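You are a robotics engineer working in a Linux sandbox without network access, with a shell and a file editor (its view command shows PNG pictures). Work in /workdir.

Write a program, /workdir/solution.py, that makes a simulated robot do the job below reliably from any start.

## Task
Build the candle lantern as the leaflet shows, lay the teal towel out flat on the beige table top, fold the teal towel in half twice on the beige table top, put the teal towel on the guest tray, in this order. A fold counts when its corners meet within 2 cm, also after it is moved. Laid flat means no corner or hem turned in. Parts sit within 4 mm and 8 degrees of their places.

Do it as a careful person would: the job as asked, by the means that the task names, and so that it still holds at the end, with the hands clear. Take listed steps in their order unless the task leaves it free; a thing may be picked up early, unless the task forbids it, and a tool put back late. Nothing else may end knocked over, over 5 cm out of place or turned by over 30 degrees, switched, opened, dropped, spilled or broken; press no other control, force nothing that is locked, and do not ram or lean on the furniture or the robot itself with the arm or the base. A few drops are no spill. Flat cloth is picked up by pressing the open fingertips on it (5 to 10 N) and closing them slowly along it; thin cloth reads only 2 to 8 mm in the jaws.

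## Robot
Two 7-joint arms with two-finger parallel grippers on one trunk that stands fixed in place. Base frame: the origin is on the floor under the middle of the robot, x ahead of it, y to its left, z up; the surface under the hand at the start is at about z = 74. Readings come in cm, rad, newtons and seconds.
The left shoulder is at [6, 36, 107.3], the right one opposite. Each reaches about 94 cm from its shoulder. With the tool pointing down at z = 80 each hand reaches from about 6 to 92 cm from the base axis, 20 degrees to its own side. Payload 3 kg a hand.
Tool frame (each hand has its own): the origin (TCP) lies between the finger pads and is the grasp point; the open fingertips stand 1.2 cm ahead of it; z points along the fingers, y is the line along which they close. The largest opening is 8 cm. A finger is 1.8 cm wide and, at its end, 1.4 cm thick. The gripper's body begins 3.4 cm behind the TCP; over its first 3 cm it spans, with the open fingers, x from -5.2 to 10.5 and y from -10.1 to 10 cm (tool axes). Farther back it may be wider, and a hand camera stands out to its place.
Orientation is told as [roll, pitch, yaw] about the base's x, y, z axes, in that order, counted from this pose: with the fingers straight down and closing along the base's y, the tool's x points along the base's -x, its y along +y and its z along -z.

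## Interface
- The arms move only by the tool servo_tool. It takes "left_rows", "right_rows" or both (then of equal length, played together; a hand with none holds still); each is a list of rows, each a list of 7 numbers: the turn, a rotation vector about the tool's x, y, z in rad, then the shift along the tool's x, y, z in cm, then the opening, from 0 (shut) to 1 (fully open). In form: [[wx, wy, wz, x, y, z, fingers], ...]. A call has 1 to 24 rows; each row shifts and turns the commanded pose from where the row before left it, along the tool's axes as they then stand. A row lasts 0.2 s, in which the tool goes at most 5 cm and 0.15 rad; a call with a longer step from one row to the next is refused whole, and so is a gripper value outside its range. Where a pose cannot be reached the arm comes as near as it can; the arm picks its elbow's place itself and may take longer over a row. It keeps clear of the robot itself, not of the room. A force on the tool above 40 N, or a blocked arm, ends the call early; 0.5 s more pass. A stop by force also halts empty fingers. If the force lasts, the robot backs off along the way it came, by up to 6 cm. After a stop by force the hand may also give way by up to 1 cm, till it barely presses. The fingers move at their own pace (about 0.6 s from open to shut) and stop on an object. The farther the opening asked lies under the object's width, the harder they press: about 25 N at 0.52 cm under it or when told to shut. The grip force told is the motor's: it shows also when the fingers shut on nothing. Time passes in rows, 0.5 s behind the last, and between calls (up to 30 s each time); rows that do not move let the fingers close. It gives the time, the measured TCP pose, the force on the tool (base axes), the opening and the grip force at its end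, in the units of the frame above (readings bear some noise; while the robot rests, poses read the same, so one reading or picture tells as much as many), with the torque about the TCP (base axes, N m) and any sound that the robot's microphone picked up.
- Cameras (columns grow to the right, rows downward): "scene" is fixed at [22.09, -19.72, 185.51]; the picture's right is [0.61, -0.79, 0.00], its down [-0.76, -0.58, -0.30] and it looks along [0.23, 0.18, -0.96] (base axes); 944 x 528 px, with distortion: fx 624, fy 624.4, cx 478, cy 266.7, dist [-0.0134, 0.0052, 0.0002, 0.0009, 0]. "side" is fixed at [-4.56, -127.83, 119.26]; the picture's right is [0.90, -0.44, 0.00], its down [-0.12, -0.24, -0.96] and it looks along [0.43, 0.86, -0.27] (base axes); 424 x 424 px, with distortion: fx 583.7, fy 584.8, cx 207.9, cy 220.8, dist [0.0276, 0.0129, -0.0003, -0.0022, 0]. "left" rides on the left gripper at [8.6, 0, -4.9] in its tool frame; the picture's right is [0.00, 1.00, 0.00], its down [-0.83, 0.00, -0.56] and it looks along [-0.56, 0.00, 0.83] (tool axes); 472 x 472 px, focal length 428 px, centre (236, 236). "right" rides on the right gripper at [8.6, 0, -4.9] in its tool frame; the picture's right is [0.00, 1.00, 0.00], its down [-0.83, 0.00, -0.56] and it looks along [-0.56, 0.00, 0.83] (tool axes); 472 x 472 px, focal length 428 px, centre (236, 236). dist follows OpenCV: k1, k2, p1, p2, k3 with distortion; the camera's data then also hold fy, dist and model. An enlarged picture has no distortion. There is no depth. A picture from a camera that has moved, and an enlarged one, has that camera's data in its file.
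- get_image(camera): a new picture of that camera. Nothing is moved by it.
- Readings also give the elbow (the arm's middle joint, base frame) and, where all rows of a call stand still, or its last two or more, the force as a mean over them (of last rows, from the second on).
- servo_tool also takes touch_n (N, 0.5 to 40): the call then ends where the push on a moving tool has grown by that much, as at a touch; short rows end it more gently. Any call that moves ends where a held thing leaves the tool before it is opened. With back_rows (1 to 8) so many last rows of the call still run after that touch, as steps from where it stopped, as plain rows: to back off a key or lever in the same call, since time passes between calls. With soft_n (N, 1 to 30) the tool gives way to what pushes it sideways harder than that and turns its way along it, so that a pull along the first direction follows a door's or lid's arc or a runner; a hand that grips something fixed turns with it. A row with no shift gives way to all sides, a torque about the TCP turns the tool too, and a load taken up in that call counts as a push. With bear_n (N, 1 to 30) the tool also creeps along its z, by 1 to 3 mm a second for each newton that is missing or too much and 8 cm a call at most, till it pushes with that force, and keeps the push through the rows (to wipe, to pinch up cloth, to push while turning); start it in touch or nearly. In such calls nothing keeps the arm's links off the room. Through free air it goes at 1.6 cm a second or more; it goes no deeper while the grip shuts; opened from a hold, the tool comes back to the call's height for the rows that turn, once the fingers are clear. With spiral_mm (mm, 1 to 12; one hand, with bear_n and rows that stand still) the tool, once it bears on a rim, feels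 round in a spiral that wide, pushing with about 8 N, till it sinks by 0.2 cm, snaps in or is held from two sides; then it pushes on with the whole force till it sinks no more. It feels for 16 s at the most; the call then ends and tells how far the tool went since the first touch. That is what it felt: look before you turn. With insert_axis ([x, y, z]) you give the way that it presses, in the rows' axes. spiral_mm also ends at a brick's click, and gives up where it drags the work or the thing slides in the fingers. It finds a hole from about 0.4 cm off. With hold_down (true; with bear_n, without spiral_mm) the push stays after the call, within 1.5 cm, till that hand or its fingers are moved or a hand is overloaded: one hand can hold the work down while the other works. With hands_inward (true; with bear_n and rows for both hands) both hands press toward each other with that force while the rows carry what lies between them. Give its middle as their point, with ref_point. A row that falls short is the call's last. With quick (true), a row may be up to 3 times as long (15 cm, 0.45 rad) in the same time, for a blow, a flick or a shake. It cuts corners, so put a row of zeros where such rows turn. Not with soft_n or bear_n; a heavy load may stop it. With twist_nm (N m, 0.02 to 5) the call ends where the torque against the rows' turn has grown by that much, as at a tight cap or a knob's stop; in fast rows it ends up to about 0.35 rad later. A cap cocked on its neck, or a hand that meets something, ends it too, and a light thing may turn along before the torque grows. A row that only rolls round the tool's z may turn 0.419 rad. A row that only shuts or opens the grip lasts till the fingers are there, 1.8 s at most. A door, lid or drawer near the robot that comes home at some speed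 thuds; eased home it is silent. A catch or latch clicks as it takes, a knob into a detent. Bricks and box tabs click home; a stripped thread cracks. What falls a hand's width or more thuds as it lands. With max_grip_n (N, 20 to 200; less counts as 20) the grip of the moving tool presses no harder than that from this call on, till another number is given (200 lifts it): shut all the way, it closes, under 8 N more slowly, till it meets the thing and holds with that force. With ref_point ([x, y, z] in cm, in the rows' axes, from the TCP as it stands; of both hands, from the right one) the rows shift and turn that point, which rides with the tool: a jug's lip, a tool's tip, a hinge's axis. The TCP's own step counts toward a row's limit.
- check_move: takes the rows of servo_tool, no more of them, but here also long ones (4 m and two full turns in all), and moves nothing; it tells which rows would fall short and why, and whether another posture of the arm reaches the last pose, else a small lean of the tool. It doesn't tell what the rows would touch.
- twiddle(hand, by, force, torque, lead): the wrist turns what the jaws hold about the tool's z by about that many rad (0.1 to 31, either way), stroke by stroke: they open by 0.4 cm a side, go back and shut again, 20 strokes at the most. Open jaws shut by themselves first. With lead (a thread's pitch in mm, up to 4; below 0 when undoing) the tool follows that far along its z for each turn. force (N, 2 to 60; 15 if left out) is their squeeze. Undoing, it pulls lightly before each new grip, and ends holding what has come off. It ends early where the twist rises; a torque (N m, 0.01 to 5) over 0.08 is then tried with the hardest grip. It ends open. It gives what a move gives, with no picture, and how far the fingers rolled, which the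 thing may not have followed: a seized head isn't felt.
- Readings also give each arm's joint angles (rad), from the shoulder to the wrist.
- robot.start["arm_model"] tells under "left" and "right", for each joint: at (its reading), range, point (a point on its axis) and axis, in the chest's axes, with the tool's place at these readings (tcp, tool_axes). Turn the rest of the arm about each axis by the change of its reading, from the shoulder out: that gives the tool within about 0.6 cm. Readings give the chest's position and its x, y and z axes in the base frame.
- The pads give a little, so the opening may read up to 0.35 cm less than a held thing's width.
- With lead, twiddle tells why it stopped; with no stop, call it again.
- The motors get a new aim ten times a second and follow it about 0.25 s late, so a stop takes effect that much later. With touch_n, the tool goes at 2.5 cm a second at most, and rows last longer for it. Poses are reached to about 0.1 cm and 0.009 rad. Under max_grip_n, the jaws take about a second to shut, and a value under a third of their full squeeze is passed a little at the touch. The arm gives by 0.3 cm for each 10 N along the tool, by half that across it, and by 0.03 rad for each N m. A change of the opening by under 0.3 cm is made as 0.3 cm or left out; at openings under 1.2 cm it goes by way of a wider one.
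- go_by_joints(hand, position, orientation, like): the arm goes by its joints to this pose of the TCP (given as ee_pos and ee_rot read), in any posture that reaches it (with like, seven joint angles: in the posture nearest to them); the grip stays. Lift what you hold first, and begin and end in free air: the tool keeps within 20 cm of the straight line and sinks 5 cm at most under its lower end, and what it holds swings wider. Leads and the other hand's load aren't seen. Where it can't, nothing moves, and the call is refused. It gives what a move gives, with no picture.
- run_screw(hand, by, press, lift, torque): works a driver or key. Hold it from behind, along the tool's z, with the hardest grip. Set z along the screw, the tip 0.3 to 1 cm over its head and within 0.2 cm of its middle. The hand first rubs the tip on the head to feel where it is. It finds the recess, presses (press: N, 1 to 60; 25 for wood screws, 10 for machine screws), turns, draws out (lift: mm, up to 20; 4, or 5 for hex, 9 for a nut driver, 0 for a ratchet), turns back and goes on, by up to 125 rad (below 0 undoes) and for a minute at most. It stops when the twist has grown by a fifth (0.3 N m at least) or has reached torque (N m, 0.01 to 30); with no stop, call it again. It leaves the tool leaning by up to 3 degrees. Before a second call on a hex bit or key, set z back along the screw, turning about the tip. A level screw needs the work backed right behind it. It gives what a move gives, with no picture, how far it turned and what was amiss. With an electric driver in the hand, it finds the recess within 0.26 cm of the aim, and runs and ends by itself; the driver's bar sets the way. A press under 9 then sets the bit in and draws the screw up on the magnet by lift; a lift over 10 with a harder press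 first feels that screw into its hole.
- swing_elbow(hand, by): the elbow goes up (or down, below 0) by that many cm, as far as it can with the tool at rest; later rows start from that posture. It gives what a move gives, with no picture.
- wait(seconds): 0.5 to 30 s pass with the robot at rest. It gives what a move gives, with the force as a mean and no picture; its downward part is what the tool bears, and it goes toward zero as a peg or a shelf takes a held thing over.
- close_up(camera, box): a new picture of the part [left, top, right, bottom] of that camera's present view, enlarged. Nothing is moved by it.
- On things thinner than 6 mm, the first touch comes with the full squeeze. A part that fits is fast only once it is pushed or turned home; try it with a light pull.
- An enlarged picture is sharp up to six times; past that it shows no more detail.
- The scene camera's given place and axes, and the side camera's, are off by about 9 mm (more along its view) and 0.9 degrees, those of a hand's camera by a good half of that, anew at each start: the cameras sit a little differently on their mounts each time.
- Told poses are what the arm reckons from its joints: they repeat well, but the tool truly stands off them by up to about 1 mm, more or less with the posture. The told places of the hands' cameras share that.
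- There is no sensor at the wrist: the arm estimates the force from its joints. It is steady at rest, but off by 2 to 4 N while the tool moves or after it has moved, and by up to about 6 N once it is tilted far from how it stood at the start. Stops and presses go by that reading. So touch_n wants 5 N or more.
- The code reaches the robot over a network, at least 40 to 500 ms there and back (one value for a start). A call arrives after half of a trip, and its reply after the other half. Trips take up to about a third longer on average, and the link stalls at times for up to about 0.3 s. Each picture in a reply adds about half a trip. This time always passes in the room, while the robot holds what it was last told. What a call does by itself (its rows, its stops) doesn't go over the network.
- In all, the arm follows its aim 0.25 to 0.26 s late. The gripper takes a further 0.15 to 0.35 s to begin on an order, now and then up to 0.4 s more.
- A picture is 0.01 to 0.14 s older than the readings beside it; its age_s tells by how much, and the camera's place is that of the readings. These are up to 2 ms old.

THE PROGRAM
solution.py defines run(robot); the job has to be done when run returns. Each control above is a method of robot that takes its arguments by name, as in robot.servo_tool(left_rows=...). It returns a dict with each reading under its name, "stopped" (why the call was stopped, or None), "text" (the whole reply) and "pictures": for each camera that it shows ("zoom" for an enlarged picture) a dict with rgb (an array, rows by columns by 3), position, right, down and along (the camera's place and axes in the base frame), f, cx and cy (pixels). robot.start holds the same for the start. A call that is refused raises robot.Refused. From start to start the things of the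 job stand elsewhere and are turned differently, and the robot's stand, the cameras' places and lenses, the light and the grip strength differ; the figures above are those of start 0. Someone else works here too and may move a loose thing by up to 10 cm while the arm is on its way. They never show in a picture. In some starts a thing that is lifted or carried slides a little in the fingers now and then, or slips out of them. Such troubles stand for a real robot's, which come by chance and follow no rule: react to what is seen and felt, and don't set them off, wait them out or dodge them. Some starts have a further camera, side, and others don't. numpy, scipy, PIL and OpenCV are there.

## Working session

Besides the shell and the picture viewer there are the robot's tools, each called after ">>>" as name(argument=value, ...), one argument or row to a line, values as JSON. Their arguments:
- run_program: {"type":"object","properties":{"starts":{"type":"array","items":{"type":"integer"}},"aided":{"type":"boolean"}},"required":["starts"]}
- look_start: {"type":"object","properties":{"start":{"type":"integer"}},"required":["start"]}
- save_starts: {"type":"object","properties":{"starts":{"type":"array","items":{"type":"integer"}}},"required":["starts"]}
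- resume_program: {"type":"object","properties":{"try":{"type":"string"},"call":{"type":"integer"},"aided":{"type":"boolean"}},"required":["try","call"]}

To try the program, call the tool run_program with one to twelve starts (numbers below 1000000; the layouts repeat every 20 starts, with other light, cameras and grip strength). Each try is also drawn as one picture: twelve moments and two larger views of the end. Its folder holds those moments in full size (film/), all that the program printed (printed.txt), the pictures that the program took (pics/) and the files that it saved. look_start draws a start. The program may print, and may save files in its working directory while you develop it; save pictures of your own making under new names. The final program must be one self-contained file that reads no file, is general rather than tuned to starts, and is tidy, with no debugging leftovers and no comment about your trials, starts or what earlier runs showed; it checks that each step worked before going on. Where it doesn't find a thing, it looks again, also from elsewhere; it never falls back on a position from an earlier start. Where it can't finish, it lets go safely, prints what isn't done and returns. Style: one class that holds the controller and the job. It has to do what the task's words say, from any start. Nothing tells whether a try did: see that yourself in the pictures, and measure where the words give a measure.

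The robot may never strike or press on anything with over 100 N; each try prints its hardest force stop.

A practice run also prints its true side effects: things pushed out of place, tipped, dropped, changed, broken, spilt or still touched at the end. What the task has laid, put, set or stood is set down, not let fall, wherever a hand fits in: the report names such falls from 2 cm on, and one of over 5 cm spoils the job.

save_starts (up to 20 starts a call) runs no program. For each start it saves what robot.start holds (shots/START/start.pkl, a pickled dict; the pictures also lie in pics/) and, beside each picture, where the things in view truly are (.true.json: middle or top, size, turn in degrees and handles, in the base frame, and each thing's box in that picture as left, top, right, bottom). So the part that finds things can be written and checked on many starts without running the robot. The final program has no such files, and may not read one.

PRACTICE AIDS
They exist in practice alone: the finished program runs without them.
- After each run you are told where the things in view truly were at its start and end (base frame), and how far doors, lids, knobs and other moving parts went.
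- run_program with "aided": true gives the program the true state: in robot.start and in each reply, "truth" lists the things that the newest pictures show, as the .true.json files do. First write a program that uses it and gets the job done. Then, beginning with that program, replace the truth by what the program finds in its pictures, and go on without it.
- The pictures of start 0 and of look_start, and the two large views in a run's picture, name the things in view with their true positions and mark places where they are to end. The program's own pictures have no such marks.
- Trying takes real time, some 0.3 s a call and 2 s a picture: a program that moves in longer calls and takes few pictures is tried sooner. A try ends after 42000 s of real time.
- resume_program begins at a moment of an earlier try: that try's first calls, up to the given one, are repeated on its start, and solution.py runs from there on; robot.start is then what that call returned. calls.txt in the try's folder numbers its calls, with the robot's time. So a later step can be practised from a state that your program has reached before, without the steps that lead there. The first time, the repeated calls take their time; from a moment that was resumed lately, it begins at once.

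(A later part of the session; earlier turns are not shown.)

View /workdir/runs/047_start317/film.png

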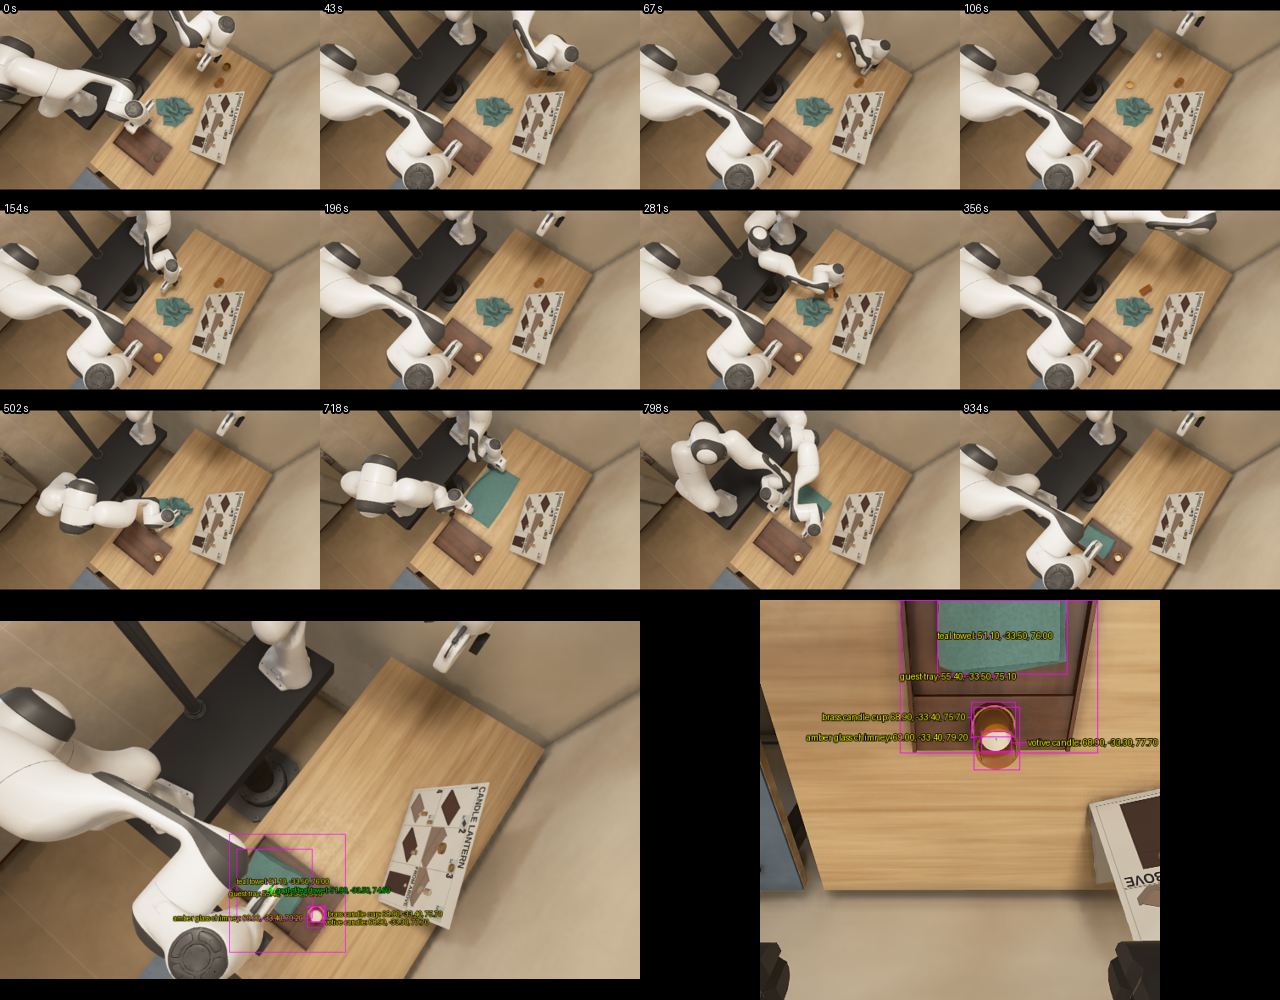

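>>> run_program(
  starts=[311,317,304,313,315,303,305,320,322,326,329,332],
  aided=true,
)

```text
start 311: the program ran to its end; ended at 2304 s after 929 calls; force stops 0; side effects: none; picture: runs/048_start311/film.png
truly, at the start (base frame, cm): brass candle cup middle [45.1, 34.3, 75.1], turned 75.0 degrees; votive candle middle [57.8, 26.4, 76.7], turned -149.0 degrees; amber glass chimney middle [74.9, 35.8, 78.2], turned -176.0 degrees; teal towel middle [54.7, 2.2, 76.1], its own corners [[48.8, 5.8, 74.3], [58.1, 14.7, 74.6], [61.9, -9.6, 74.3], [43.1, 1.2, 74.8]], 28% lying open; beige table top top [68.4, 1.0, 74.0], turned -90.0 degrees; guest tray top [51.9, -33.5, 74.6], turned -90.0 degrees; guest tray middle [55.4, -33.5, 75.1], turned -90.0 degrees; leaflet middle [87.9, 5.2, 87.3], turned -85.0 degrees
truly, at the end (base frame, cm): brass candle cup middle [73.4, -34.9, 75.7], turned 82.0 degrees; votive candle middle [73.3, -34.9, 77.7], turned -147.0 degrees; amber glass chimney middle [73.4, -34.9, 79.2], turned -161.0 degrees; teal towel middle [51.8, 0.2, 74.7], its own corners [[37.1, 10.8, 75.5], [66.7, 10.5, 75.0], [66.8, 10.0, 74.3], [37.0, 10.3, 74.6]], 49% lying open; beige table top top [68.4, 1.0, 74.0], turned -90.0 degrees; guest tray top [56.3, -35.3, 74.6], turned -89.0 degrees; guest tray middle [59.8, -35.2, 75.1], turned -89.0 degrees

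start 317: the program ran to its end; ended at 2303 s after 978 calls; force stops 1, the hardest at 40 N; side effects: none; picture: runs/048_start317/film.png
truly, at the start (base frame, cm): brass candle cup middle [71.8, 50.3, 75.1], turned -157.0 degrees; votive candle middle [49.8, 44.0, 76.7], turned 103.0 degrees; amber glass chimney middle [73.6, 34.1, 78.2], turned 46.0 degrees; teal towel middle [58.8, 0.0, 75.9], its own corners [[55.2, 6.3, 74.3], [69.2, 8.4, 75.6], [58.8, -14.2, 74.3], [43.2, -1.9, 74.3]], 31% lying open; beige table top top [68.4, 1.0, 74.0], turned -90.0 degrees; guest tray top [51.9, -33.5, 74.6], turned -90.0 degrees; guest tray middle [55.4, -33.5, 75.1], turned -90.0 degrees; leaflet middle [86.6, 5.4, 87.3], turned -75.0 degrees
truly, at the end (base frame, cm): brass candle cup middle [69.7, -33.6, 75.7], turned -158.0 degrees; votive candle middle [69.6, -33.5, 77.7], turned 102.0 degrees; amber glass chimney middle [69.7, -33.6, 79.2], turned 74.0 degrees; teal towel middle [51.5, 1.0, 74.7], its own corners [[65.6, 11.5, 74.5], [36.4, 11.4, 74.7], [36.5, 10.9, 74.3], [66.2, 10.8, 74.3]], 49% lying open; beige table top top [68.4, 1.0, 74.0], turned -90.0 degrees; guest tray top [52.6, -33.8, 74.6], turned -89.0 degrees; guest tray middle [56.1, -33.7, 75.1], turned -89.0 degrees; leaflet middle [86.6, 5.4, 87.3], turned -75.0 degrees

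start 304: the program ran to its end; ended at 2302 s after 947 calls; force stops 2, the hardest at 49 N; side effects: none; picture: runs/048_start304/film.png
truly, at the start (base frame, cm): brass candle cup middle [37.7, 37.5, 75.1], turned -103.0 degrees; votive candle middle [43.4, 45.9, 76.7], turned -49.0 degrees; amber glass chimney middle [55.9, 36.2, 78.2], turned 3.0 degrees; teal towel middle [41.7, 2.3, 76.0], its own corners [[37.0, 6.9, 74.3], [49.7, 12.5, 74.7], [45.3, -13.3, 74.3], [30.0, 3.9, 74.8]], 29% lying open; beige table top top [58.4, 1.0, 74.0], turned -90.0 degrees; guest tray top [41.9, -33.5, 74.6], turned -90.0 degrees; guest tray middle [45.4, -33.5, 75.1], turned -90.0 degrees; leaflet middle [76.2, 13.8, 87.3], turned -96.0 degrees
truly, at the end (base frame, cm): brass candle cup middle [59.5, -33.8, 75.7], turned -152.0 degrees; votive candle middle [59.5, -33.7, 77.7], turned -51.0 degrees; amber glass chimney middle [59.5, -33.7, 79.2], turned 1.0 degrees; teal towel middle [34.9, 10.9, 74.6], its own corners [[26.8, -15.6, 74.5], [52.0, -1.2, 74.4], [32.1, 35.6, 74.3], [46.2, 21.9, 74.3]], 60% lying open; beige table top top [58.4, 1.0, 74.0], turned -90.0 degrees; guest tray top [42.5, -33.0, 74.6], turned -93.0 degrees

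start 313: the program ran to its end; ended at 2302 s after 885 calls; force stops 0; side effects: gt towel is still touched; picture: runs/048_start313/film.png
truly, at the start (base frame, cm): brass candle cup middle [51.8, 30.7, 75.1], turned 144.0 degrees; votive candle middle [63.9, 39.0, 76.7], turned -90.0 degrees; amber glass chimney middle [66.3, 54.0, 78.2], turned -74.0 degrees; teal towel middle [73.6, -1.9, 76.1], its own corners [[69.1, 3.1, 74.3], [79.7, 10.4, 75.8], [79.8, -11.1, 74.3], [61.0, -4.3, 77.3]], 29% lying open; beige table top top [78.4, 1.0, 74.0], turned -90.0 degrees; guest tray top [61.9, -33.5, 74.6], turned -90.0 degrees; guest tray middle [65.4, -33.5, 75.1], turned -90.0 degrees; leaflet middle [90.8, 5.2, 87.3], turned -89.0 degrees
truly, at the end (base frame, cm): brass candle cup middle [78.9, -33.7, 75.7], turned 140.0 degrees; votive candle middle [78.9, -33.7, 77.7], turned -135.0 degrees; amber glass chimney middle [78.9, -33.8, 79.2], turned -7.0 degrees; teal towel middle [62.0, -34.4, 75.9], its own corners [[70.8, -25.7, 75.0], [71.0, -29.2, 80.2], [70.8, -25.2, 76.5], [71.0, -25.5, 75.8]], 26% lying open; beige table top top [78.4, 1.0, 74.0], turned -90.0 degrees; guest tray top [61.9, -33.5, 74.6], turned -90.0 degrees; guest tray middle [65.4, -33.5, 75.1], turned -90.0 degrees; leaflet middle [90.8, 5.2, 87.3], turned -89.0 degrees

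start 315: the program ran to its end; ended at 2300 s after 901 calls; force stops 0; side effects: gt towel is still touched; picture: runs/048_start315/film.png
truly, at the start (base frame, cm): brass candle cup middle [52.6, 32.7, 75.1], turned 36.0 degrees; votive candle middle [59.1, 41.0, 76.7], turned 94.0 degrees; amber glass chimney middle [72.5, 33.5, 78.2], turned -124.0 degrees; teal towel middle [56.8, -3.9, 75.9], its own corners [[50.5, -0.8, 74.3], [60.2, 9.0, 75.1], [65.2, -15.9, 74.3], [43.7, -15.6, 74.3]], 33% lying open; beige table top top [73.4, 1.0, 74.0], turned -90.0 degrees; guest tray top [56.9, -33.5, 74.6], turned -90.0 degrees; guest tray middle [60.4, -33.5, 75.1], turned -90.0 degrees; leaflet middle [91.1, -2.4, 87.3], turned -96.0 degrees
truly, at the end (base frame, cm): brass candle cup middle [74.3, -32.7, 75.7], turned 4.0 degrees; votive candle middle [74.4, -32.7, 77.7], turned 93.0 degrees; amber glass chimney middle [74.2, -32.8, 79.2], turned -125.0 degrees; teal towel middle [50.0, 2.8, 75.2], its own corners [[42.3, 13.6, 75.3], [42.6, 13.6, 74.8], [43.1, 12.6, 74.3], [47.1, 11.8, 80.0]], 26% lying open; beige table top top [73.4, 1.0, 74.0], turned -90.0 degrees; guest tray top [57.2, -32.4, 74.6], turned -91.0 degrees; guest tray middle [60.8, -32.4, 75.1], turned -91.0 degrees; leaflet middle [91.1, -2.4, 87.3], turned -96.0 degrees

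start 303: the program ran to its end; ended at 2302 s after 1012 calls; force stops 0; side effects: gt towel is still touched; picture: runs/048_start303/film.png
truly, at the start (base frame, cm): brass candle cup middle [50.6, 40.7, 75.1], turned 177.0 degrees; votive candle middle [66.4, 25.8, 76.7], turned 173.0 degrees; amber glass chimney middle [48.2, 25.6, 78.2], turned -119.0 degrees; teal towel middle [63.6, -11.4, 76.0], its own corners [[57.9, -7.9, 74.3], [67.7, 1.0, 74.7], [70.8, -23.5, 74.3], [51.0, -14.4, 74.6]], 28% lying open; beige table top top [73.4, -9.0, 74.0], turned -90.0 degrees; guest tray top [56.9, -43.5, 74.6], turned -90.0 degrees; guest tray middle [60.4, -43.5, 75.1], turned -90.0 degrees; leaflet middle [85.2, 3.0, 87.3], turned -91.0 degrees
truly, at the end (base frame, cm): brass candle cup middle [74.5, -43.5, 75.7], turned 136.0 degrees; votive candle middle [74.6, -43.6, 77.7], turned 172.0 degrees; amber glass chimney middle [74.6, -43.5, 79.2], turned -119.0 degrees; teal towel middle [62.9, -0.1, 96.5], its own corners [[63.3, 20.7, 108.4], [65.2, 11.5, 83.3], [62.5, -20.0, 109.5], [64.0, -5.1, 88.4]], 22% lying open; beige table top top [73.4, -9.0, 74.0], turned -90.0 degrees; guest tray top [57.4, -43.5, 74.6], turned -90.0 degrees; leaflet middle [85.2, 3.0, 87.3], turned -91.0 degrees; guest tray middle [61.0, -43.5, 75.1], turned -90.0 degrees

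start 305: the program ran to its end; ended at 2303 s after 867 calls; force stops 1, the hardest at 40 N; side effects: none; picture: runs/048_start305/film.png
truly, at the start (base frame, cm): brass candle cup middle [53.2, 52.3, 75.1], turned 73.0 degrees; votive candle middle [55.9, 35.4, 76.7], turned -9.0 degrees; amber glass chimney middle [45.7, 32.8, 78.2], turned -49.0 degrees; teal towel middle [61.1, -0.5, 75.9], its own corners [[54.0, 1.7, 74.3], [62.8, 13.3, 75.3], [72.0, -10.6, 74.3], [51.9, -15.5, 74.3]], 33% lying open; beige table top top [73.4, -4.0, 74.0], turned -90.0 degrees; guest tray top [56.9, -38.5, 74.6], turned -90.0 degrees; guest tray middle [60.4, -38.5, 75.1], turned -90.0 degrees; leaflet middle [89.9, -3.3, 87.3], turned -93.0 degrees
truly, at the end (base frame, cm): brass candle cup middle [74.0, -38.5, 75.7], turned -18.0 degrees; votive candle middle [74.0, -38.6, 77.7], turned -20.0 degrees; amber glass chimney middle [74.0, -38.5, 79.2], turned -48.0 degrees; teal towel middle [55.0, 2.0, 74.3], its own corners [[40.0, -20.0, 75.2], [68.9, -20.2, 74.3], [68.8, 24.5, 74.8], [39.9, 23.6, 75.3]], 100% lying open; beige table top top [73.4, -4.0, 74.0], turned -90.0 degrees; guest tray top [56.9, -38.5, 74.6], turned -90.0 degrees; leaflet middle [89.9, -3.3, 87.3], turned -93.0 degrees; guest tray middle [60.4, -38.5, 75.1], turned -90.0 degrees

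start 320: the program ran to its end; ended at 2301 s after 881 calls; force stops 0; side effects: gt towel is still touched; picture: runs/048_start320/film.png
truly, at the start (base frame, cm): brass candle cup middle [47.4, 36.3, 75.1], turned 120.0 degrees; votive candle middle [33.4, 17.6, 76.7], turned 42.0 degrees; amber glass chimney middle [50.2, 21.9, 78.2], turned -113.0 degrees; teal towel middle [50.0, -12.5, 76.1], its own corners [[43.2, -10.2, 74.3], [52.0, 0.4, 75.0], [60.7, -22.1, 74.3], [38.8, -16.4, 75.2]], 27% lying open; beige table top top [63.4, -14.0, 74.0], turned -90.0 degrees; guest tray top [46.9, -48.5, 74.6], turned -90.0 degrees; leaflet middle [84.0, 0.4, 87.3], turned -92.0 degrees; guest tray middle [50.4, -48.5, 75.1], turned -90.0 degrees
truly, at the end (base frame, cm): brass candle cup middle [64.5, -48.6, 75.7], turned 6.0 degrees; votive candle middle [64.5, -48.6, 77.7], turned 43.0 degrees; amber glass chimney middle [64.4, -48.6, 79.2], turned -112.0 degrees; teal towel middle [45.2, -0.1, 74.4], its own corners [[35.5, -21.3, 75.8], [59.5, -22.5, 74.3], [57.6, 22.0, 74.8], [32.8, 21.5, 75.0]], 91% lying open; beige table top top [63.4, -14.0, 74.0], turned -90.0 degrees; guest tray top [47.5, -48.9, 74.6], turned -89.0 degrees; guest tray middle [51.0, -48.9, 75.1], turned -89.0 degrees

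start 322: the program ran to its end; ended at 2300 s after 899 calls; force stops 1, the hardest at 60 N; side effects: gt towel is still touched; picture: runs/048_start322/film.png
truly, at the start (base frame, cm): brass candle cup middle [40.6, 36.3, 75.1], turned -168.0 degrees; votive candle middle [52.4, 40.1, 76.7], turned -110.0 degrees; amber glass chimney middle [54.3, 27.2, 78.2], turned 126.0 degrees; teal towel middle [45.5, -5.3, 76.0], its own corners [[39.1, -2.6, 74.3], [48.8, 7.3, 74.8], [53.6, -18.0, 74.3], [35.5, -8.2, 76.0]], 29% lying open; beige table top top [58.4, -4.0, 74.0], turned -90.0 degrees; guest tray top [41.9, -38.5, 74.6], turned -90.0 degrees; guest tray middle [45.4, -38.5, 75.1], turned -90.0 degrees; leaflet middle [75.9, 7.2, 87.3], turned -103.0 degrees
truly, at the end (base frame, cm): brass candle cup middle [59.4, -38.6, 75.7], turned -166.0 degrees; votive candle middle [59.5, -38.7, 77.7], turned -63.0 degrees; amber glass chimney middle [59.4, -38.7, 79.2], turned 126.0 degrees; teal towel middle [39.9, 4.8, 74.6], its own corners [[28.5, -17.3, 77.6], [52.9, -17.2, 74.5], [50.7, 23.1, 74.3], [28.1, 23.9, 79.4]], 92% lying open; beige table top top [58.4, -4.0, 74.0], turned -90.0 degrees; guest tray top [42.3, -38.4, 74.6], turned -90.0 degrees; guest tray middle [45.8, -38.4, 75.1], turned -90.0 degrees

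start 326: the program ran to its end; ended at 2303 s after 946 calls; force stops 0; side effects: gt towel is still touched; picture: runs/048_start326/film.png
truly, at the start (base frame, cm): brass candle cup middle [65.6, 37.3, 75.1], turned 106.0 degrees; votive candle middle [69.2, 21.6, 76.7], turned 121.0 degrees; amber glass chimney middle [48.1, 29.2, 78.2], turned 104.0 degrees; teal towel middle [63.7, 0.0, 76.1], its own corners [[60.2, 6.1, 74.3], [74.1, 8.2, 75.3], [62.6, -13.5, 74.3], [52.6, 4.2, 74.4]], 27% lying open; beige table top top [73.4, -4.0, 74.0], turned -90.0 degrees; guest tray top [56.9, -38.5, 74.6], turned -90.0 degrees; guest tray middle [60.4, -38.5, 75.1], turned -90.0 degrees; leaflet middle [87.7, 13.2, 87.3], turned -79.0 degrees
truly, at the end (base frame, cm): brass candle cup middle [74.2, -37.6, 75.7], turned 106.0 degrees; votive candle middle [74.2, -37.7, 77.7], turned 120.0 degrees; amber glass chimney middle [74.2, -37.7, 79.2], turned 105.0 degrees; teal towel middle [55.9, 20.9, 87.0], its own corners [[41.8, 20.0, 76.5], [70.0, 19.3, 76.7], [69.6, 20.4, 77.2], [41.9, 24.4, 76.5]], 8% lying open; beige table top top [73.4, -4.0, 74.0], turned -90.0 degrees; guest tray top [57.2, -37.4, 74.6], turned -90.0 degrees; leaflet middle [87.7, 13.2, 87.3], turned -79.0 degrees

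start 329: the program ran to its end; ended at 2301 s after 989 calls; force stops 0; side effects: gt towel is still touched; picture: runs/048_start329/film.png
truly, at the start (base frame, cm): brass candle cup middle [56.5, 41.5, 75.1], turned 63.0 degrees; votive candle middle [57.9, 30.3, 76.7], turned 9.0 degrees; amber glass chimney middle [69.7, 27.3, 78.2], turned -159.0 degrees; teal towel middle [54.2, -8.4, 76.1], its own corners [[47.6, -5.0, 74.3], [57.6, 4.4, 75.0], [61.8, -19.8, 74.3], [43.4, -10.6, 75.7]], 29% lying open; beige table top top [68.4, -9.0, 74.0], turned -90.0 degrees; guest tray top [51.9, -43.5, 74.6], turned -90.0 degrees; guest tray middle [55.4, -43.5, 75.1], turned -90.0 degrees; leaflet middle [80.8, -1.4, 87.3], turned -92.0 degrees
truly, at the end (base frame, cm): brass candle cup middle [69.0, -43.4, 75.7], turned 119.0 degrees; votive candle middle [69.0, -43.4, 77.7], turned 9.0 degrees; amber glass chimney middle [69.1, -43.4, 79.2], turned -160.0 degrees; teal towel middle [52.9, 21.4, 80.3], its own corners [[48.5, 30.0, 99.2], [56.1, 33.2, 74.3], [56.9, -0.8, 76.6], [57.9, 22.8, 74.3]], 27% lying open; beige table top top [68.4, -9.0, 74.0], turned -90.0 degrees; guest tray top [51.9, -43.5, 74.6], turned -90.0 degrees; leaflet middle [80.8, -1.4, 87.3], turned -92.0 degrees

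start 332: the program ran to its end; ended at 2301 s after 941 calls; force stops 1, the hardest at 40 N; side effects: gt towel is still touched; picture: runs/048_start332/film.png
truly, at the start (base frame, cm): brass candle cup middle [50.3, 28.3, 75.1], turned -128.0 degrees; votive candle middle [53.5, 47.1, 76.7], turned 121.0 degrees; amber glass chimney middle [62.3, 39.9, 78.2], turned 136.0 degrees; teal towel middle [60.5, -1.6, 76.0], its own corners [[54.4, 1.8, 74.3], [64.3, 10.9, 74.8], [69.2, -14.7, 74.3], [48.2, -5.3, 74.6]], 30% lying open; beige table top top [68.4, -4.0, 74.0], turned -90.0 degrees; guest tray top [51.9, -38.5, 74.6], turned -90.0 degrees; guest tray middle [55.4, -38.5, 75.1], turned -90.0 degrees; leaflet middle [86.6, -6.3, 87.3], turned -84.0 degrees
truly, at the end (base frame, cm): brass candle cup middle [68.6, -38.2, 75.7], turned -133.0 degrees; votive candle middle [68.7, -38.1, 77.7], turned 140.0 degrees; amber glass chimney middle [68.8, -38.2, 79.2], turned 136.0 degrees; teal towel middle [72.6, 2.0, 87.7], its own corners [[69.9, -20.8, 74.4], [73.2, -19.3, 103.3], [73.2, 23.9, 103.3], [69.3, 24.0, 74.4]], 19% lying open; beige table top top [68.4, -4.0, 74.0], turned -90.0 degrees; guest tray top [51.7, -38.4, 74.6], turned -90.0 degrees; leaflet middle [86.6, -6.3, 87.3], turned -84.0 degrees; guest tray middle [55.3, -38.4, 75.1], turned -90.0 degrees
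```

```bash
cd /workdir; ls runs | tail -15; cat dev/b7.py; wc -l src/main.py
```

```text
047_start315
047_start316
047_start317
048_start303
048_start304
048_start305
048_start311
048_start313
048_start315
048_start317
048_start320
048_start322
048_start326
048_start329
048_start332
import random as _rnd
_REAL=7600; _CAP=2300
_R=_rnd.Random()
def _tug(self, corners, ways, floor):
    extra=_R.choice((0,0.8)); zend=_R.choice((3.7,3.3)); A=_L(self)
    axes = attitude(heading(ways[0]) + math.pi / 2, -0.2)
    pl=np.clip((0.1, 1.1) - corners.lag, -2.1, (0, 1.2))-(extra,0); pull = pl @ ways
    spots = [corners.top + (2.6, inset) @ ways for inset in (2.6, 3.2, 3.8, 4.4)]
    spot = next((spot for spot in spots if self.room(above(spot + pull, floor + 3.4), axes) > 0), spots[-1])
    self.travel({"right": (above(spot - 2 * ways[0], 14), axes, 3.1)})
    if not self.pinch({"right": (spot, axes)}, 3.1, 1, floor + 4.5, -ways[0], (0, 0, 2.6), floor + 0.8):
        start = self.at("right")
        if self.gap("right") > 0.48:
            pull = -ways[0]
        self.move({"right": [(start + (*(0.6 * pull), 0),), (above(start[:2] + pull, floor + zend),)]}, 0.9)
    self.release(["right"], 3.9, ways[0])
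    self.rise(["right"], 6, 2)
    _rec(self,'tug',skim=extra,lift=zend,pl=pl.round(2).tolist(),g=_B[1],floor=floor,u=ways[0].round(3).tolist(),lag=corners.lag.round(2).tolist(),A=A.round(2).tolist(),B=_B[0].round(2).tolist())
Job.tug=_tug
def _pat(self, corners, ways, floor):
    kind=_R.choice('ABC'); A=_L(self)
    axes = attitude(heading(ways[0]) + math.pi / 2, -0.2)
    def at(a,b,h): return on_tips(above(corners.top+(a,b)@ways,floor+h),axes,0)
    room=self.room(at(0.5,0.5,2.0)[0]+(0,0,0),axes)
    first={'A':(1.0,1.0),'B':(3.2,3.0),'C':(2.6,2.0)}[kind]
    self.travel({"right": at(*first,11)})
    self.move({"right":[at(*first,5.0)]},3)
    if kind=='A':
        self.move({"right":[at(*first,1.3)]},0.5,touch_n=6)
    elif kind=='B':
        self.move({"right":[at(*first,3.2),at(0.7,0.8,2.4)]},0.8)
        self.move({"right":[at(0.7,0.8,1.3)]},0.4,touch_n=6)
    else:
        self.move({"right":[at(*first,1.3)]},0.5,touch_n=5)
        h=self.at('right')[2]-at(0,0,0)[0][2]+0.3
        self.move({"right":[at(*first,h),at(-0.3,0.6,h-0.15)]},0.6)
    h=self.at('right')[2]-at(0,0,0)[0][2]; B=_L(self); f=self.state['right_wrist_force']
    self.rise(["right"], 6, 2)
    _rec(self,'pat',kind=kind,h=round(h,2),f=f,room=round(room,1),floor=floor,u=ways[0].round(3).tolist(),A=A.round(2).tolist(),B=B.round(2).tolist())
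def _square_up(self, spot, foldward, floor):
    packet = self.look_at_towel(spot, 42)
    self.check_fold(packet, TOWEL.length / 2, TOWEL.width / 2)
    inward = across(packet.box.axis) * np.sign(across(packet.box.axis) @ foldward)
    ways = np.array([inward, -across(inward)])
    if math.dist(*self.crossing(packet, ways[1], 8)) > TOWEL.width / 2 + 0.95:
        raise RuntimeError("the second fold is askew")
    tip = packet.box.middle - vec(packet.box.width, packet.box.length) / 2 @ ways
    corners = self.look_at_corners(tip, ways, floor)
    if _R.random()<0.5 and corners.spread<4.8:
        _pat(self,corners,ways,floor); corners = self.look_at_corners(corners.outer, ways, floor)
    for aim in np.linspace(1.55, 1.9, 5):
        if not aim < corners.spread < 4.8:
            break
        self.tug(corners, ways, floor)
        corners = self.look_at_corners(corners.outer, ways, floor)
        if _R.random()<0.6 and corners.spread<4.8:
            _pat(self,corners,ways,floor); corners = self.look_at_corners(corners.outer, ways, floor)
    if corners.spread > 2.3:
        raise RuntimeError(f"the towel's corners lie {corners.spread:.1f} cm apart")
    print(f"The folded towel's corners meet within {corners.spread:.1f} cm.")
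Job.square_up=_square_up; _wrap('square_up')
def _job(j):
    j.build_lantern()
    for _ in range(int(os.environ.get('CYCLES',4))):
        j.serve_towel(); _rec(j,'done')
1391 src/main.py
```

```bash
cd /workdir; cat src/main.py | sed -n 1,420p
```

```text
"""Builds the candle lantern, lays the teal towel flat, folds it twice and puts it on the guest tray.

Lengths are in cm and angles in rad, in the robot's base frame. Things are found with the two hand
cameras. A step that goes wrong raises RuntimeError; the job then looks again and repeats the step.
"""
import itertools
import math
from types import SimpleNamespace as Record

import cv2
import numpy as np
from scipy import ndimage
from scipy.optimize import least_squares
from scipy.spatial.transform import Rotation

HANDS = ("left", "right")
SIDE = {"left": 1, "right": -1}
OTHER = {"left": "right", "right": "left"}
OPEN = 8.0
TABLE = 74.0
PATIENCE = 2400                                 # seconds after which the towel is not spread anew
CELL = 0.2                                      # grid of the maps of the table
GRID_X, GRID_Y = np.arange(14, 104, CELL), np.arange(-76, 76, CELL)

# In the leaflet's order. Heights count from the part's foot, but seat and lip (the highest thing
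# that the foot must pass on its way in) count from the table. clarity is the least score of its rim;
# hue is how much bluer than the wood a part looks that may fall over.
PARTS = {
    "cup": Record(radii=(2.9, 2.65), height=2.2, grip=2.3, seat=0.6, lip=1.6, clarity=0.5, hue=None),
    "candle": Record(radii=(1.85,), height=5.2, grip=4.2, seat=1.0, lip=2.8, clarity=0.52, hue=0.25),
    "chimney": Record(radii=(2.6, 2.37), height=8.4, grip=6.6, seat=0.95, lip=6.5, clarity=0.45, hue=-0.45),
}
POCKET = Record(radii=(2.975,), height=1.55)
TRAY = Record(length=35.0, width=22.0, height=2.2, floor=0.6, pocket=13.5, bay=-3.5, bay_size=(26.5, 20.6))
LEAFLET = Record(width=42.0, height=26.5, depth=19.3, lean=0.49)
TOWEL = Record(length=44.6, width=29.5, thick=0.55)


def vec(*values):
    return np.array(values, float)


def unit(v):
    return v / (np.linalg.norm(v) + 1e-9)


def across(v):
    return vec(-v[1], v[0])


def heading(v):
    return math.atan2(v[1], v[0])


def wrap(angle):
    return (angle + math.pi) % (2 * math.pi) - math.pi


def above(xy, height):
    return vec(xy[0], xy[1], TABLE + height)


def attitude(yaw=0.0, pitch=0.0, roll=0.0):
    """The tool's axes, as columns, for an orientation as the robot tells it."""
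    return Rotation.from_euler("xyz", [roll, pitch, yaw]).as_matrix() @ np.diag([-1.0, 1.0, -1.0])


def tilted(axes, way, angle):
    """The axes turned so that the wrist leans by that angle toward a level direction."""
    return Rotation.from_rotvec(angle * vec(*across(way), 0)).as_matrix() @ axes


def on_tips(point, axes, opening=None):
    """The pose that has the middle of the fingertips at a point."""
    return point - 1.2 * axes[:, 2], axes, opening


def yaw_of(axes):
    return wrap(heading(axes[:, 1]) - math.pi / 2)


def lattice(*ranges):
    return np.stack(np.meshgrid(*ranges, indexing="ij"), -1).reshape(-1, len(ranges))


def largest(mask):
    labels, count = ndimage.label(mask)
    return labels == 1 + np.argmax(np.bincount(labels.ravel())[1:]) if count else mask


def cells(mask):
    return np.argwhere(mask) * CELL + (GRID_X[0], GRID_Y[0])


def is_teal(red, blue):
    return (red + blue / 2 < -0.15) & (red < -0.2)


def rectangle(points):
    """The smallest rectangle round the points: its middle, length, width and long axis."""
    middle, (length, width), angle = cv2.minAreaRect(points.astype(np.float32))
    axis = vec(math.cos(math.radians(angle)), math.sin(math.radians(angle)))
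    if length < width:
        length, width, axis = width, length, across(axis)
    return Record(middle=vec(*middle), length=length + CELL, width=width + CELL, axis=axis)


# Points on the open fingers, and on the gripper's body, camera and wrist, in tool axes.
FINGERS = lattice([-0.9, 0.9], [-5.4, 5.4], [1.2, -1])
HULL = np.vstack([
    lattice(np.linspace(-5.2, 4, 5), np.linspace(-10.2, 10.2, 9), [-3.4, -7, -11]),
    lattice(np.linspace(6, 11, 3), [-3.5, 0, 3.5], [-3.4, -7, -11]),
    lattice([-7, 0, 7], [-7, 0, 7], [-16, -22, -28]),
])


class Job:
    def __init__(self, robot):
        self.robot = robot
        self.state = {}
        self.pose = {}
        self.opening = dict.fromkeys(HANDS, OPEN)
        self.mount = {hand: np.zeros(6) for hand in HANDS}    # how far each camera sits off its told place
        self.wood = {}                                        # the table's colour in each camera
        self.places = {}                                      # where the foot of each lantern part is
        self.last_seen = {}
        self.mirages = []                                     # places where a part seemed to be but was not
        self.held = dict.fromkeys(HANDS)
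        self.clutter = None                                   # points of the table that are taken otherwise
        self.tray = self.pocket = self.leaflet = None
        self.near = self.wall = None                          # the table's near and left edges
        self.note(robot.start)

    # ------------------------------------------------------------------ moving

    def note(self, reply):
        self.state.update(reply)
        for hand in HANDS:
            roll, pitch, yaw = self.state[hand + "_ee_rot"]
            self.pose[hand] = (vec(*self.state[hand + "_ee_pos"]), attitude(yaw, pitch, roll))

    def at(self, hand):
        return self.pose[hand][0]

    def gap(self, hand):
        return self.state[hand + "_finger_gap"]

    def play(self, steps, **options):
        """Plays each hand's list of (position, axes, opening), a row each; returns why it stopped."""
        count = len(next(iter(steps.values())))
        before = dict(self.pose)
        for first in range(0, count, 24):
            rows = {}
            for hand, poses in steps.items():
                rows[hand + "_rows"] = []
                for position, axes, opening in poses[first:first + 24]:
                    old_position, old_axes = before[hand]
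                    turn = Rotation.from_matrix(old_axes.T @ axes).as_rotvec()
                    shift = old_axes.T @ (position - old_position)
                    rows[hand + "_rows"].append([*turn.tolist(), *shift.tolist(), float(opening / OPEN)])
                    before[hand], self.opening[hand] = (position, axes), opening
            reply = self.robot.servo_tool(**rows, **options)
            self.note(reply)
            if reply["stopped"]:
                return reply["stopped"]
        return None

    def move(self, paths, speed=4.6, **options):
        """Takes each hand through its waypoints (position, axes, opening); what is left out stays.

        speed is in cm a row. With touch_n it returns whether the hand touched something.
        """
        if "left" in paths and self.wall and self.state["left_elbow"][1] > max(39, self.wall - 15):
            self.raise_elbow()
        keys = [{hand: (*self.pose[hand], self.opening[hand]) for hand in paths}]
        for index in range(max(map(len, paths.values()))):
            key = {}
            for hand, path in paths.items():
                given = path[index] if index < len(path) else ()
                key[hand] = tuple(old if new is None else new
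                                  for old, new in itertools.zip_longest(keys[-1][hand], given))
            keys.append(key)
        spans = [max(max(np.linalg.norm(b[hand][0] - a[hand][0]) / speed,
                         Rotation.from_matrix(a[hand][1].T @ b[hand][1]).magnitude() / 0.14, 1e-3)
                     for hand in paths) for a, b in zip(keys, keys[1:])]
        marks = np.r_[0, np.cumsum(spans)]
        weights = np.ones(math.ceil(marks[-1] + 1))
        weights[[0, -1]] = 0.5
        steps = {hand: [] for hand in paths}
        for mark in np.cumsum(weights) / weights.sum() * marks[-1]:
            index = int(np.clip(np.searchsorted(marks, mark) - 1, 0, len(spans) - 1))
            share = (mark - marks[index]) / spans[index]
            for hand in paths:
                (start, axes, _), (end, end_axes, opening) = keys[index][hand], keys[index + 1][hand]
                turn = Rotation.from_rotvec(Rotation.from_matrix(axes.T @ end_axes).as_rotvec() * share)
                steps[hand].append((start + (end - start) * share, axes @ turn.as_matrix(), opening))
        stopped = self.play(steps, **options)
        if stopped and "as was asked" not in stopped:
            raise RuntimeError(stopped)
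        return bool(stopped)

    def raise_elbow(self):
        """Brings the left elbow back over its shoulder, away from the wall."""
        try:
            self.note(self.robot.swing_elbow(hand="left", by=15))
        except self.robot.Refused:
            pass

    def rise(self, hands, by, speed=3.0):
        self.move({hand: [(self.at(hand) + (0, 0, by),)] for hand in hands}, speed)

    def travel(self, goals, height=20.0):
        """Takes each hand to its (position, axes, opening), going up before it goes across."""
        self.move({hand: [(above(self.at(hand), max(self.at(hand)[2] - TABLE, min(height, goal[0][2] - TABLE))),), goal]
                   for hand, goal in goals.items()})

    def fingers(self, hands, openings, **options):
        return self.play({hand: [(*self.pose[hand], opening) for opening in openings] for hand in hands}, **options)

    def park(self, hand):
        """Lifts a hand out of the way and gives its arm a plain posture, the elbow over the shoulder."""
        home = vec(58, min(self.wall - 15, 42) if hand == "left" else -38, TABLE + 44)
        if hand == "left" and self.at(hand)[0] < 46:
            self.travel({hand: (vec(54, self.at(hand)[1] + 4, max(self.at(hand)[2], TABLE + 18)),)}, 13)
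        if np.linalg.norm(self.at(hand) - home) > 2:
            self.travel({hand: (home, attitude(), OPEN)})
        if abs(self.state[hand + "_joint angles"][2]) > 0.3:
            swing = -SIDE[hand] * heading(home[:2] - (6, 36 * SIDE[hand]))
            try:
                self.note(self.robot.go_by_joints(hand=hand, position=home.tolist(), orientation=[0, 0, 0],
                                                  like=[swing, -0.1, 0, 2.1, 0, 1.1, swing]))
            except self.robot.Refused:
                pass

    @staticmethod
    def strain(hand, position, axes):
        """How far a pose lies outside what the arm reaches with ease; 0 inside."""
        shoulder, forward = vec(6, 36 * SIDE[hand], 107.3), axes[:, 2]
        arm = position - 20.7 * forward - shoulder
        reach = np.linalg.norm(arm - 8.8 * unit(arm - (arm @ forward) * forward))
        roll = wrap(SIDE[hand] * (yaw_of(axes) - heading(arm)) + 0.8)
        return max(0, 23 - reach, reach - 70.5, -SIDE[hand] * position[1] - 23) + 10 * max(0, abs(roll) - 2.6)

    def room(self, position, axes, ignore=None):
        """The least distance between the open gripper at a pose and the things round it."""
        points = position + np.vstack([FINGERS, HULL]) @ axes.T
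        xy, height = points[:, :2], points[:, 2] - TABLE
        gaps = [height[len(FINGERS):] + 0.5, self.wall - points[:, 1],
                np.maximum(np.linalg.norm(xy - self.pocket[:2], axis=1) - 4, height - 10)]
        for name, foot in self.places.items():
            if name != ignore:
                gaps.append(np.maximum(np.linalg.norm(xy - foot[:2], axis=1) - PARTS[name].radii[0] - 0.7,
                                       points[:, 2] - foot[2] - PARTS[name].height + 0.7))
        along, side = np.abs((xy - self.tray.middle) @ np.c_[self.tray.axis, across(self.tray.axis)]).T
        gaps.append(np.max([along - TRAY.length / 2, side - TRAY.width / 2, height - TRAY.height + 0.7], 0))
        depth, side = ((xy - self.leaflet.foot) @ np.c_[self.leaflet.back, across(self.leaflet.back)]).T
        gaps.append(np.max([np.abs(side) - LEAFLET.width / 2, depth - LEAFLET.depth, height - LEAFLET.height,
                            height * math.sin(LEAFLET.lean) - depth * math.cos(LEAFLET.lean)], 0))
        return min(map(np.min, gaps))

    def stance(self, hand, position, yaws, pitches=(0, 0.15, -0.15, 0.3, 0.45), ignore=None):
        """The best axes for working at a position; yaws maps each allowed yaw to what it costs."""
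        choices = []
        for (yaw, cost), pitch in itertools.product(yaws.items(), pitches):
            axes = attitude(yaw, pitch)
            room = self.room(position, axes, ignore)
            fault = self.strain(hand, position, axes) + 10 * max(0, 0.8 - room)
            cost += 2 * (abs(pitch) + fault + max(0, 2 - room))
            choices.append(Record(cost=cost, fault=fault, axes=axes, yaw=yaw, pitch=pitch))
        return min(choices, key=lambda choice: choice.cost)

    @staticmethod
    def viewpoint(target, height, pitch, yaw=0.0):
        """The open hand's pose from which its camera, so high over a point, has that point in the middle."""
        axes = attitude(yaw, pitch)
        sight = axes @ (-0.561, 0, 0.828)
        return target + sight * height / sight[2] - axes @ (8.6, 0, -4.9), axes, OPEN

    def overlook(self, hand, spot, height, pitch):
        """A viewpoint over a spot on the table; a lower and more slanting one where the arm needs it."""
        poses = [self.viewpoint(above(spot, 0), height - 20 * less, pitch - less) for less in np.arange(0, 0.55, 0.1)]
        for position, _, _ in poses:
            position[1] = SIDE[hand] * max(SIDE[hand] * position[1], -14)
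        return min(poses, key=lambda pose: self.strain(hand, pose[0] + (2, 0, 1), pose[1]))

    # ------------------------------------------------------------------ seeing

    def look(self, hand):
        """A picture with its colour gradients, its colours relative to the wood, and where no finger is."""
        picture = self.robot.get_image(camera=hand)["pictures"][hand]
        rgb = picture["rgb"].astype(np.float32)
        red, green, blue = cv2.split(np.log(cv2.GaussianBlur(rgb, (0, 0), 0.9) + 8))
        tint = np.dstack([red - green, blue - green, green])
        if hand not in self.wood:
            self.wood[hand] = np.median(tint[(tint[..., 0] > 0.05) & (tint[..., 1] < -0.2)
                                             & (green >= np.median(green))], 0)
        smooth = np.log(cv2.GaussianBlur(rgb, (0, 0), 1.2) + 20)
        free = np.ones(green.shape, np.float32)
        slot = int(max(0, 18 * self.gap(hand) - 25))
        free[355:, :236 - slot] = free[355:, 236 + slot:] = 0
        return Record(hand=hand, picture=picture, tint=tint - self.wood[hand], free=free,
                      slopes=[cv2.Sobel(smooth, -1, dx, 1 - dx, scale=0.125) for dx in (1, 0)])

    def in_camera(self, view, points, mount=None):
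        """Points of the base frame in the camera's own axes."""
        mount = self.mount[view.hand] if mount is None else mount
        axes = np.array([view.picture[name] for name in ("right", "down", "along")], float)
        origin = view.picture["position"] + mount[:3] @ axes
        return (points - origin) @ (Rotation.from_rotvec(mount[3:]).as_matrix() @ axes).T

    def pixels(self, view, points):
        local = self.in_camera(view, points)
        centre = view.picture["cx"], view.picture["cy"]
        return (view.picture["f"] * local[..., :2] / np.maximum(local[..., 2:], 1) + centre).astype(np.float32)

    def chart(self, view, height):
        """A view as a map of the level plane at that height: three layers of colour, and where it saw."""
        pixels = self.pixels(view, lattice(GRID_X, GRID_Y, [TABLE + height])).reshape(len(GRID_X), -1, 2)
        seen = cv2.remap(view.free, pixels, None, cv2.INTER_LINEAR) > 0.99
        return *cv2.split(cv2.remap(view.tint, pixels, None, cv2.INTER_LINEAR)), seen

    def edge_scores(self, view, centres, points, tangents):
        """How clearly the view shows an outline, given by points and their tangents, at each centre; 0 to 1."""
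        scores = []
        for batch in np.array_split(centres, 1 + len(centres) // 5000):
            pixels = self.pixels(view, batch[:, None] + points)
            way = self.pixels(view, batch[:, None] + points + 0.02 * tangents) - pixels
            way /= np.linalg.norm(way, axis=-1, keepdims=True) + 1e-9
            slope_u, slope_v = (cv2.remap(slope, pixels, None, cv2.INTER_LINEAR) for slope in view.slopes)
            edge = np.maximum(0, np.linalg.norm(slope_u * way[..., 1:] - slope_v * way[..., :1], axis=-1)
                              - np.linalg.norm(slope_u * way[..., :1] + slope_v * way[..., 1:], axis=-1))
            scores.append((edge / (edge + 0.025)).mean(1))
        return np.concatenate(scores)

    def ring_scores(self, view, radii, centres, angles):
        """The edge scores of level circles of these radii round each centre."""
        ring = np.vstack([radius * np.c_[np.cos(angles), np.sin(angles), 0 * angles] for radius in radii])
        return self.edge_scores(view, centres, ring, np.cross((0, 0, 1), ring))

    def fallen_scores(self, view, part, centres, angle):
        """The edge scores of a part that lies on its side at each centre, its axis at that angle."""
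        axis, arc = vec(math.cos(angle), math.sin(angle), 0), np.linspace(0.3, math.pi - 0.3, 10)
        side = part.radii[0] * unit(np.cross(axis, centres.mean(0) - view.picture["position"]))
        rim = np.outer(np.cos(arc), side) + np.outer(np.sin(arc), np.cross(axis, side))
        flank = np.outer(np.linspace(-0.45, 0.45, 10) * part.height, axis)
        points = np.vstack([rim + part.height / 2 * axis, rim - part.height / 2 * axis, flank + side, flank - side])
        return self.edge_scores(view, centres, points, np.vstack([np.cross(axis, rim)] * 2 + [axis] * 20))

    def fit_ring(self, view, radii, guess, span, depth=0.0, angles=np.linspace(0, 2 * math.pi, 48, endpoint=False)):
        """The centre of the best ring within span of a guess (and depth along the sight), and its score."""
        step = 0.1
        for _ in range(3):
            ways = np.array([(1, 0, 0), (0, 1, 0), 3 * unit(guess - view.picture["position"])])
            counts = [round(size / step) for size in (span, span, depth / 3)]
            centres = guess + step * lattice(*(np.arange(-count, count + 1) for count in counts)) @ ways
            scores = self.ring_scores(view, radii, centres, angles)
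            guess, span, depth, step = centres[scores.argmax()], step, min(depth, 3 * step), step / 3
        return guess, scores.max()

    def calibrate(self, hand, radii, centre, views):
        """Finds how the camera sits on its mount from views of one ring at a known height."""
        sightings = []
        for view in views:
            seen, score = self.fit_ring(view, radii, centre, 2.2, 3.0)
            if score > 0.4:
                sightings.append((view, self.in_camera(view, seen)))

        def misfit(unknowns):
            parts = [unknowns[:3] / (0.4, 0.4, 0.8), unknowns[3:6] / 0.006]
            for view, seen in sightings:
                local = self.in_camera(view, vec(*unknowns[6:], centre[2]), unknowns[:6])
                parts.append((local[:2] - seen[:2] * local[2] / seen[2]) / (0.01 + 0.001 * seen[2]))
                parts.append([(local[2] - seen[2]) / (0.05 + 0.0006 * seen[2] ** 2)])
            return np.concatenate(parts)

        if len(sightings) < 3:
            return False
        fit = least_squares(misfit, np.r_[np.zeros(6), centre[:2]], x_scale=[1, 1, 1, 0.02, 0.02, 0.02, 1, 1])
        if np.abs(fit.fun).max() > 5:
            return False
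        self.mount[hand] = fit.x[:6]
        return True

    def views_from(self, hand, poses):
        for pose in poses:
            self.travel({hand: pose})
            yield self.look(hand)

    def look_down(self, hand, target, height):
        """A close view of a point, from straight above if the arm can manage that."""
        poses = [self.viewpoint(target, height, pitch, -SIDE[hand] * yaw)
                 for pitch in (0.58, 0.3) for yaw in (0, 0.8, 1.6)]
        self.travel({hand: min(poses, key=lambda pose: self.strain(hand, *pose[:2])
                               + max(0, 3 - self.room(*pose[:2])))})
        return self.look(hand)

    def find_tray(self):
        """Finds the dark tray and the pocket at its far end; returns the view that showed them."""
        spots = [(55, -40), (50, -50), (62, -30), (48, -25), (66, -48)]
        if self.tray:
            spots.insert(0, self.tray.middle)
        for view in self.views_from("right", [self.overlook("right", spot, 55, 0.3) for spot in spots]):
            red, blue, light, seen = self.chart(view, TRAY.height)
            dark = ndimage.binary_closing(seen & (red + blue > 0.13) & (red > 0) & (light < -0.35), iterations=2)
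            dark = largest(ndimage.binary_opening(ndimage.binary_fill_holes(dark), iterations=3))
            if not dark.any():
                continue
            tray = rectangle(cells(dark))
            if abs(tray.length - TRAY.length) < 2.5 and abs(tray.width - TRAY.width) < 2.5:
                tray.axis *= np.sign(tray.axis[0])
                self.tray = tray
                self.pocket = above(tray.middle + TRAY.pocket * tray.axis, POCKET.height)
                return view
        raise RuntimeError("the tray was not found")

    def find_edges(self, views):
        """Finds the table's near and left edges, where the wood gives way to grey."""
        greys = []
        for view in views:
            red, blue, _, seen = self.chart(view, 0)
```

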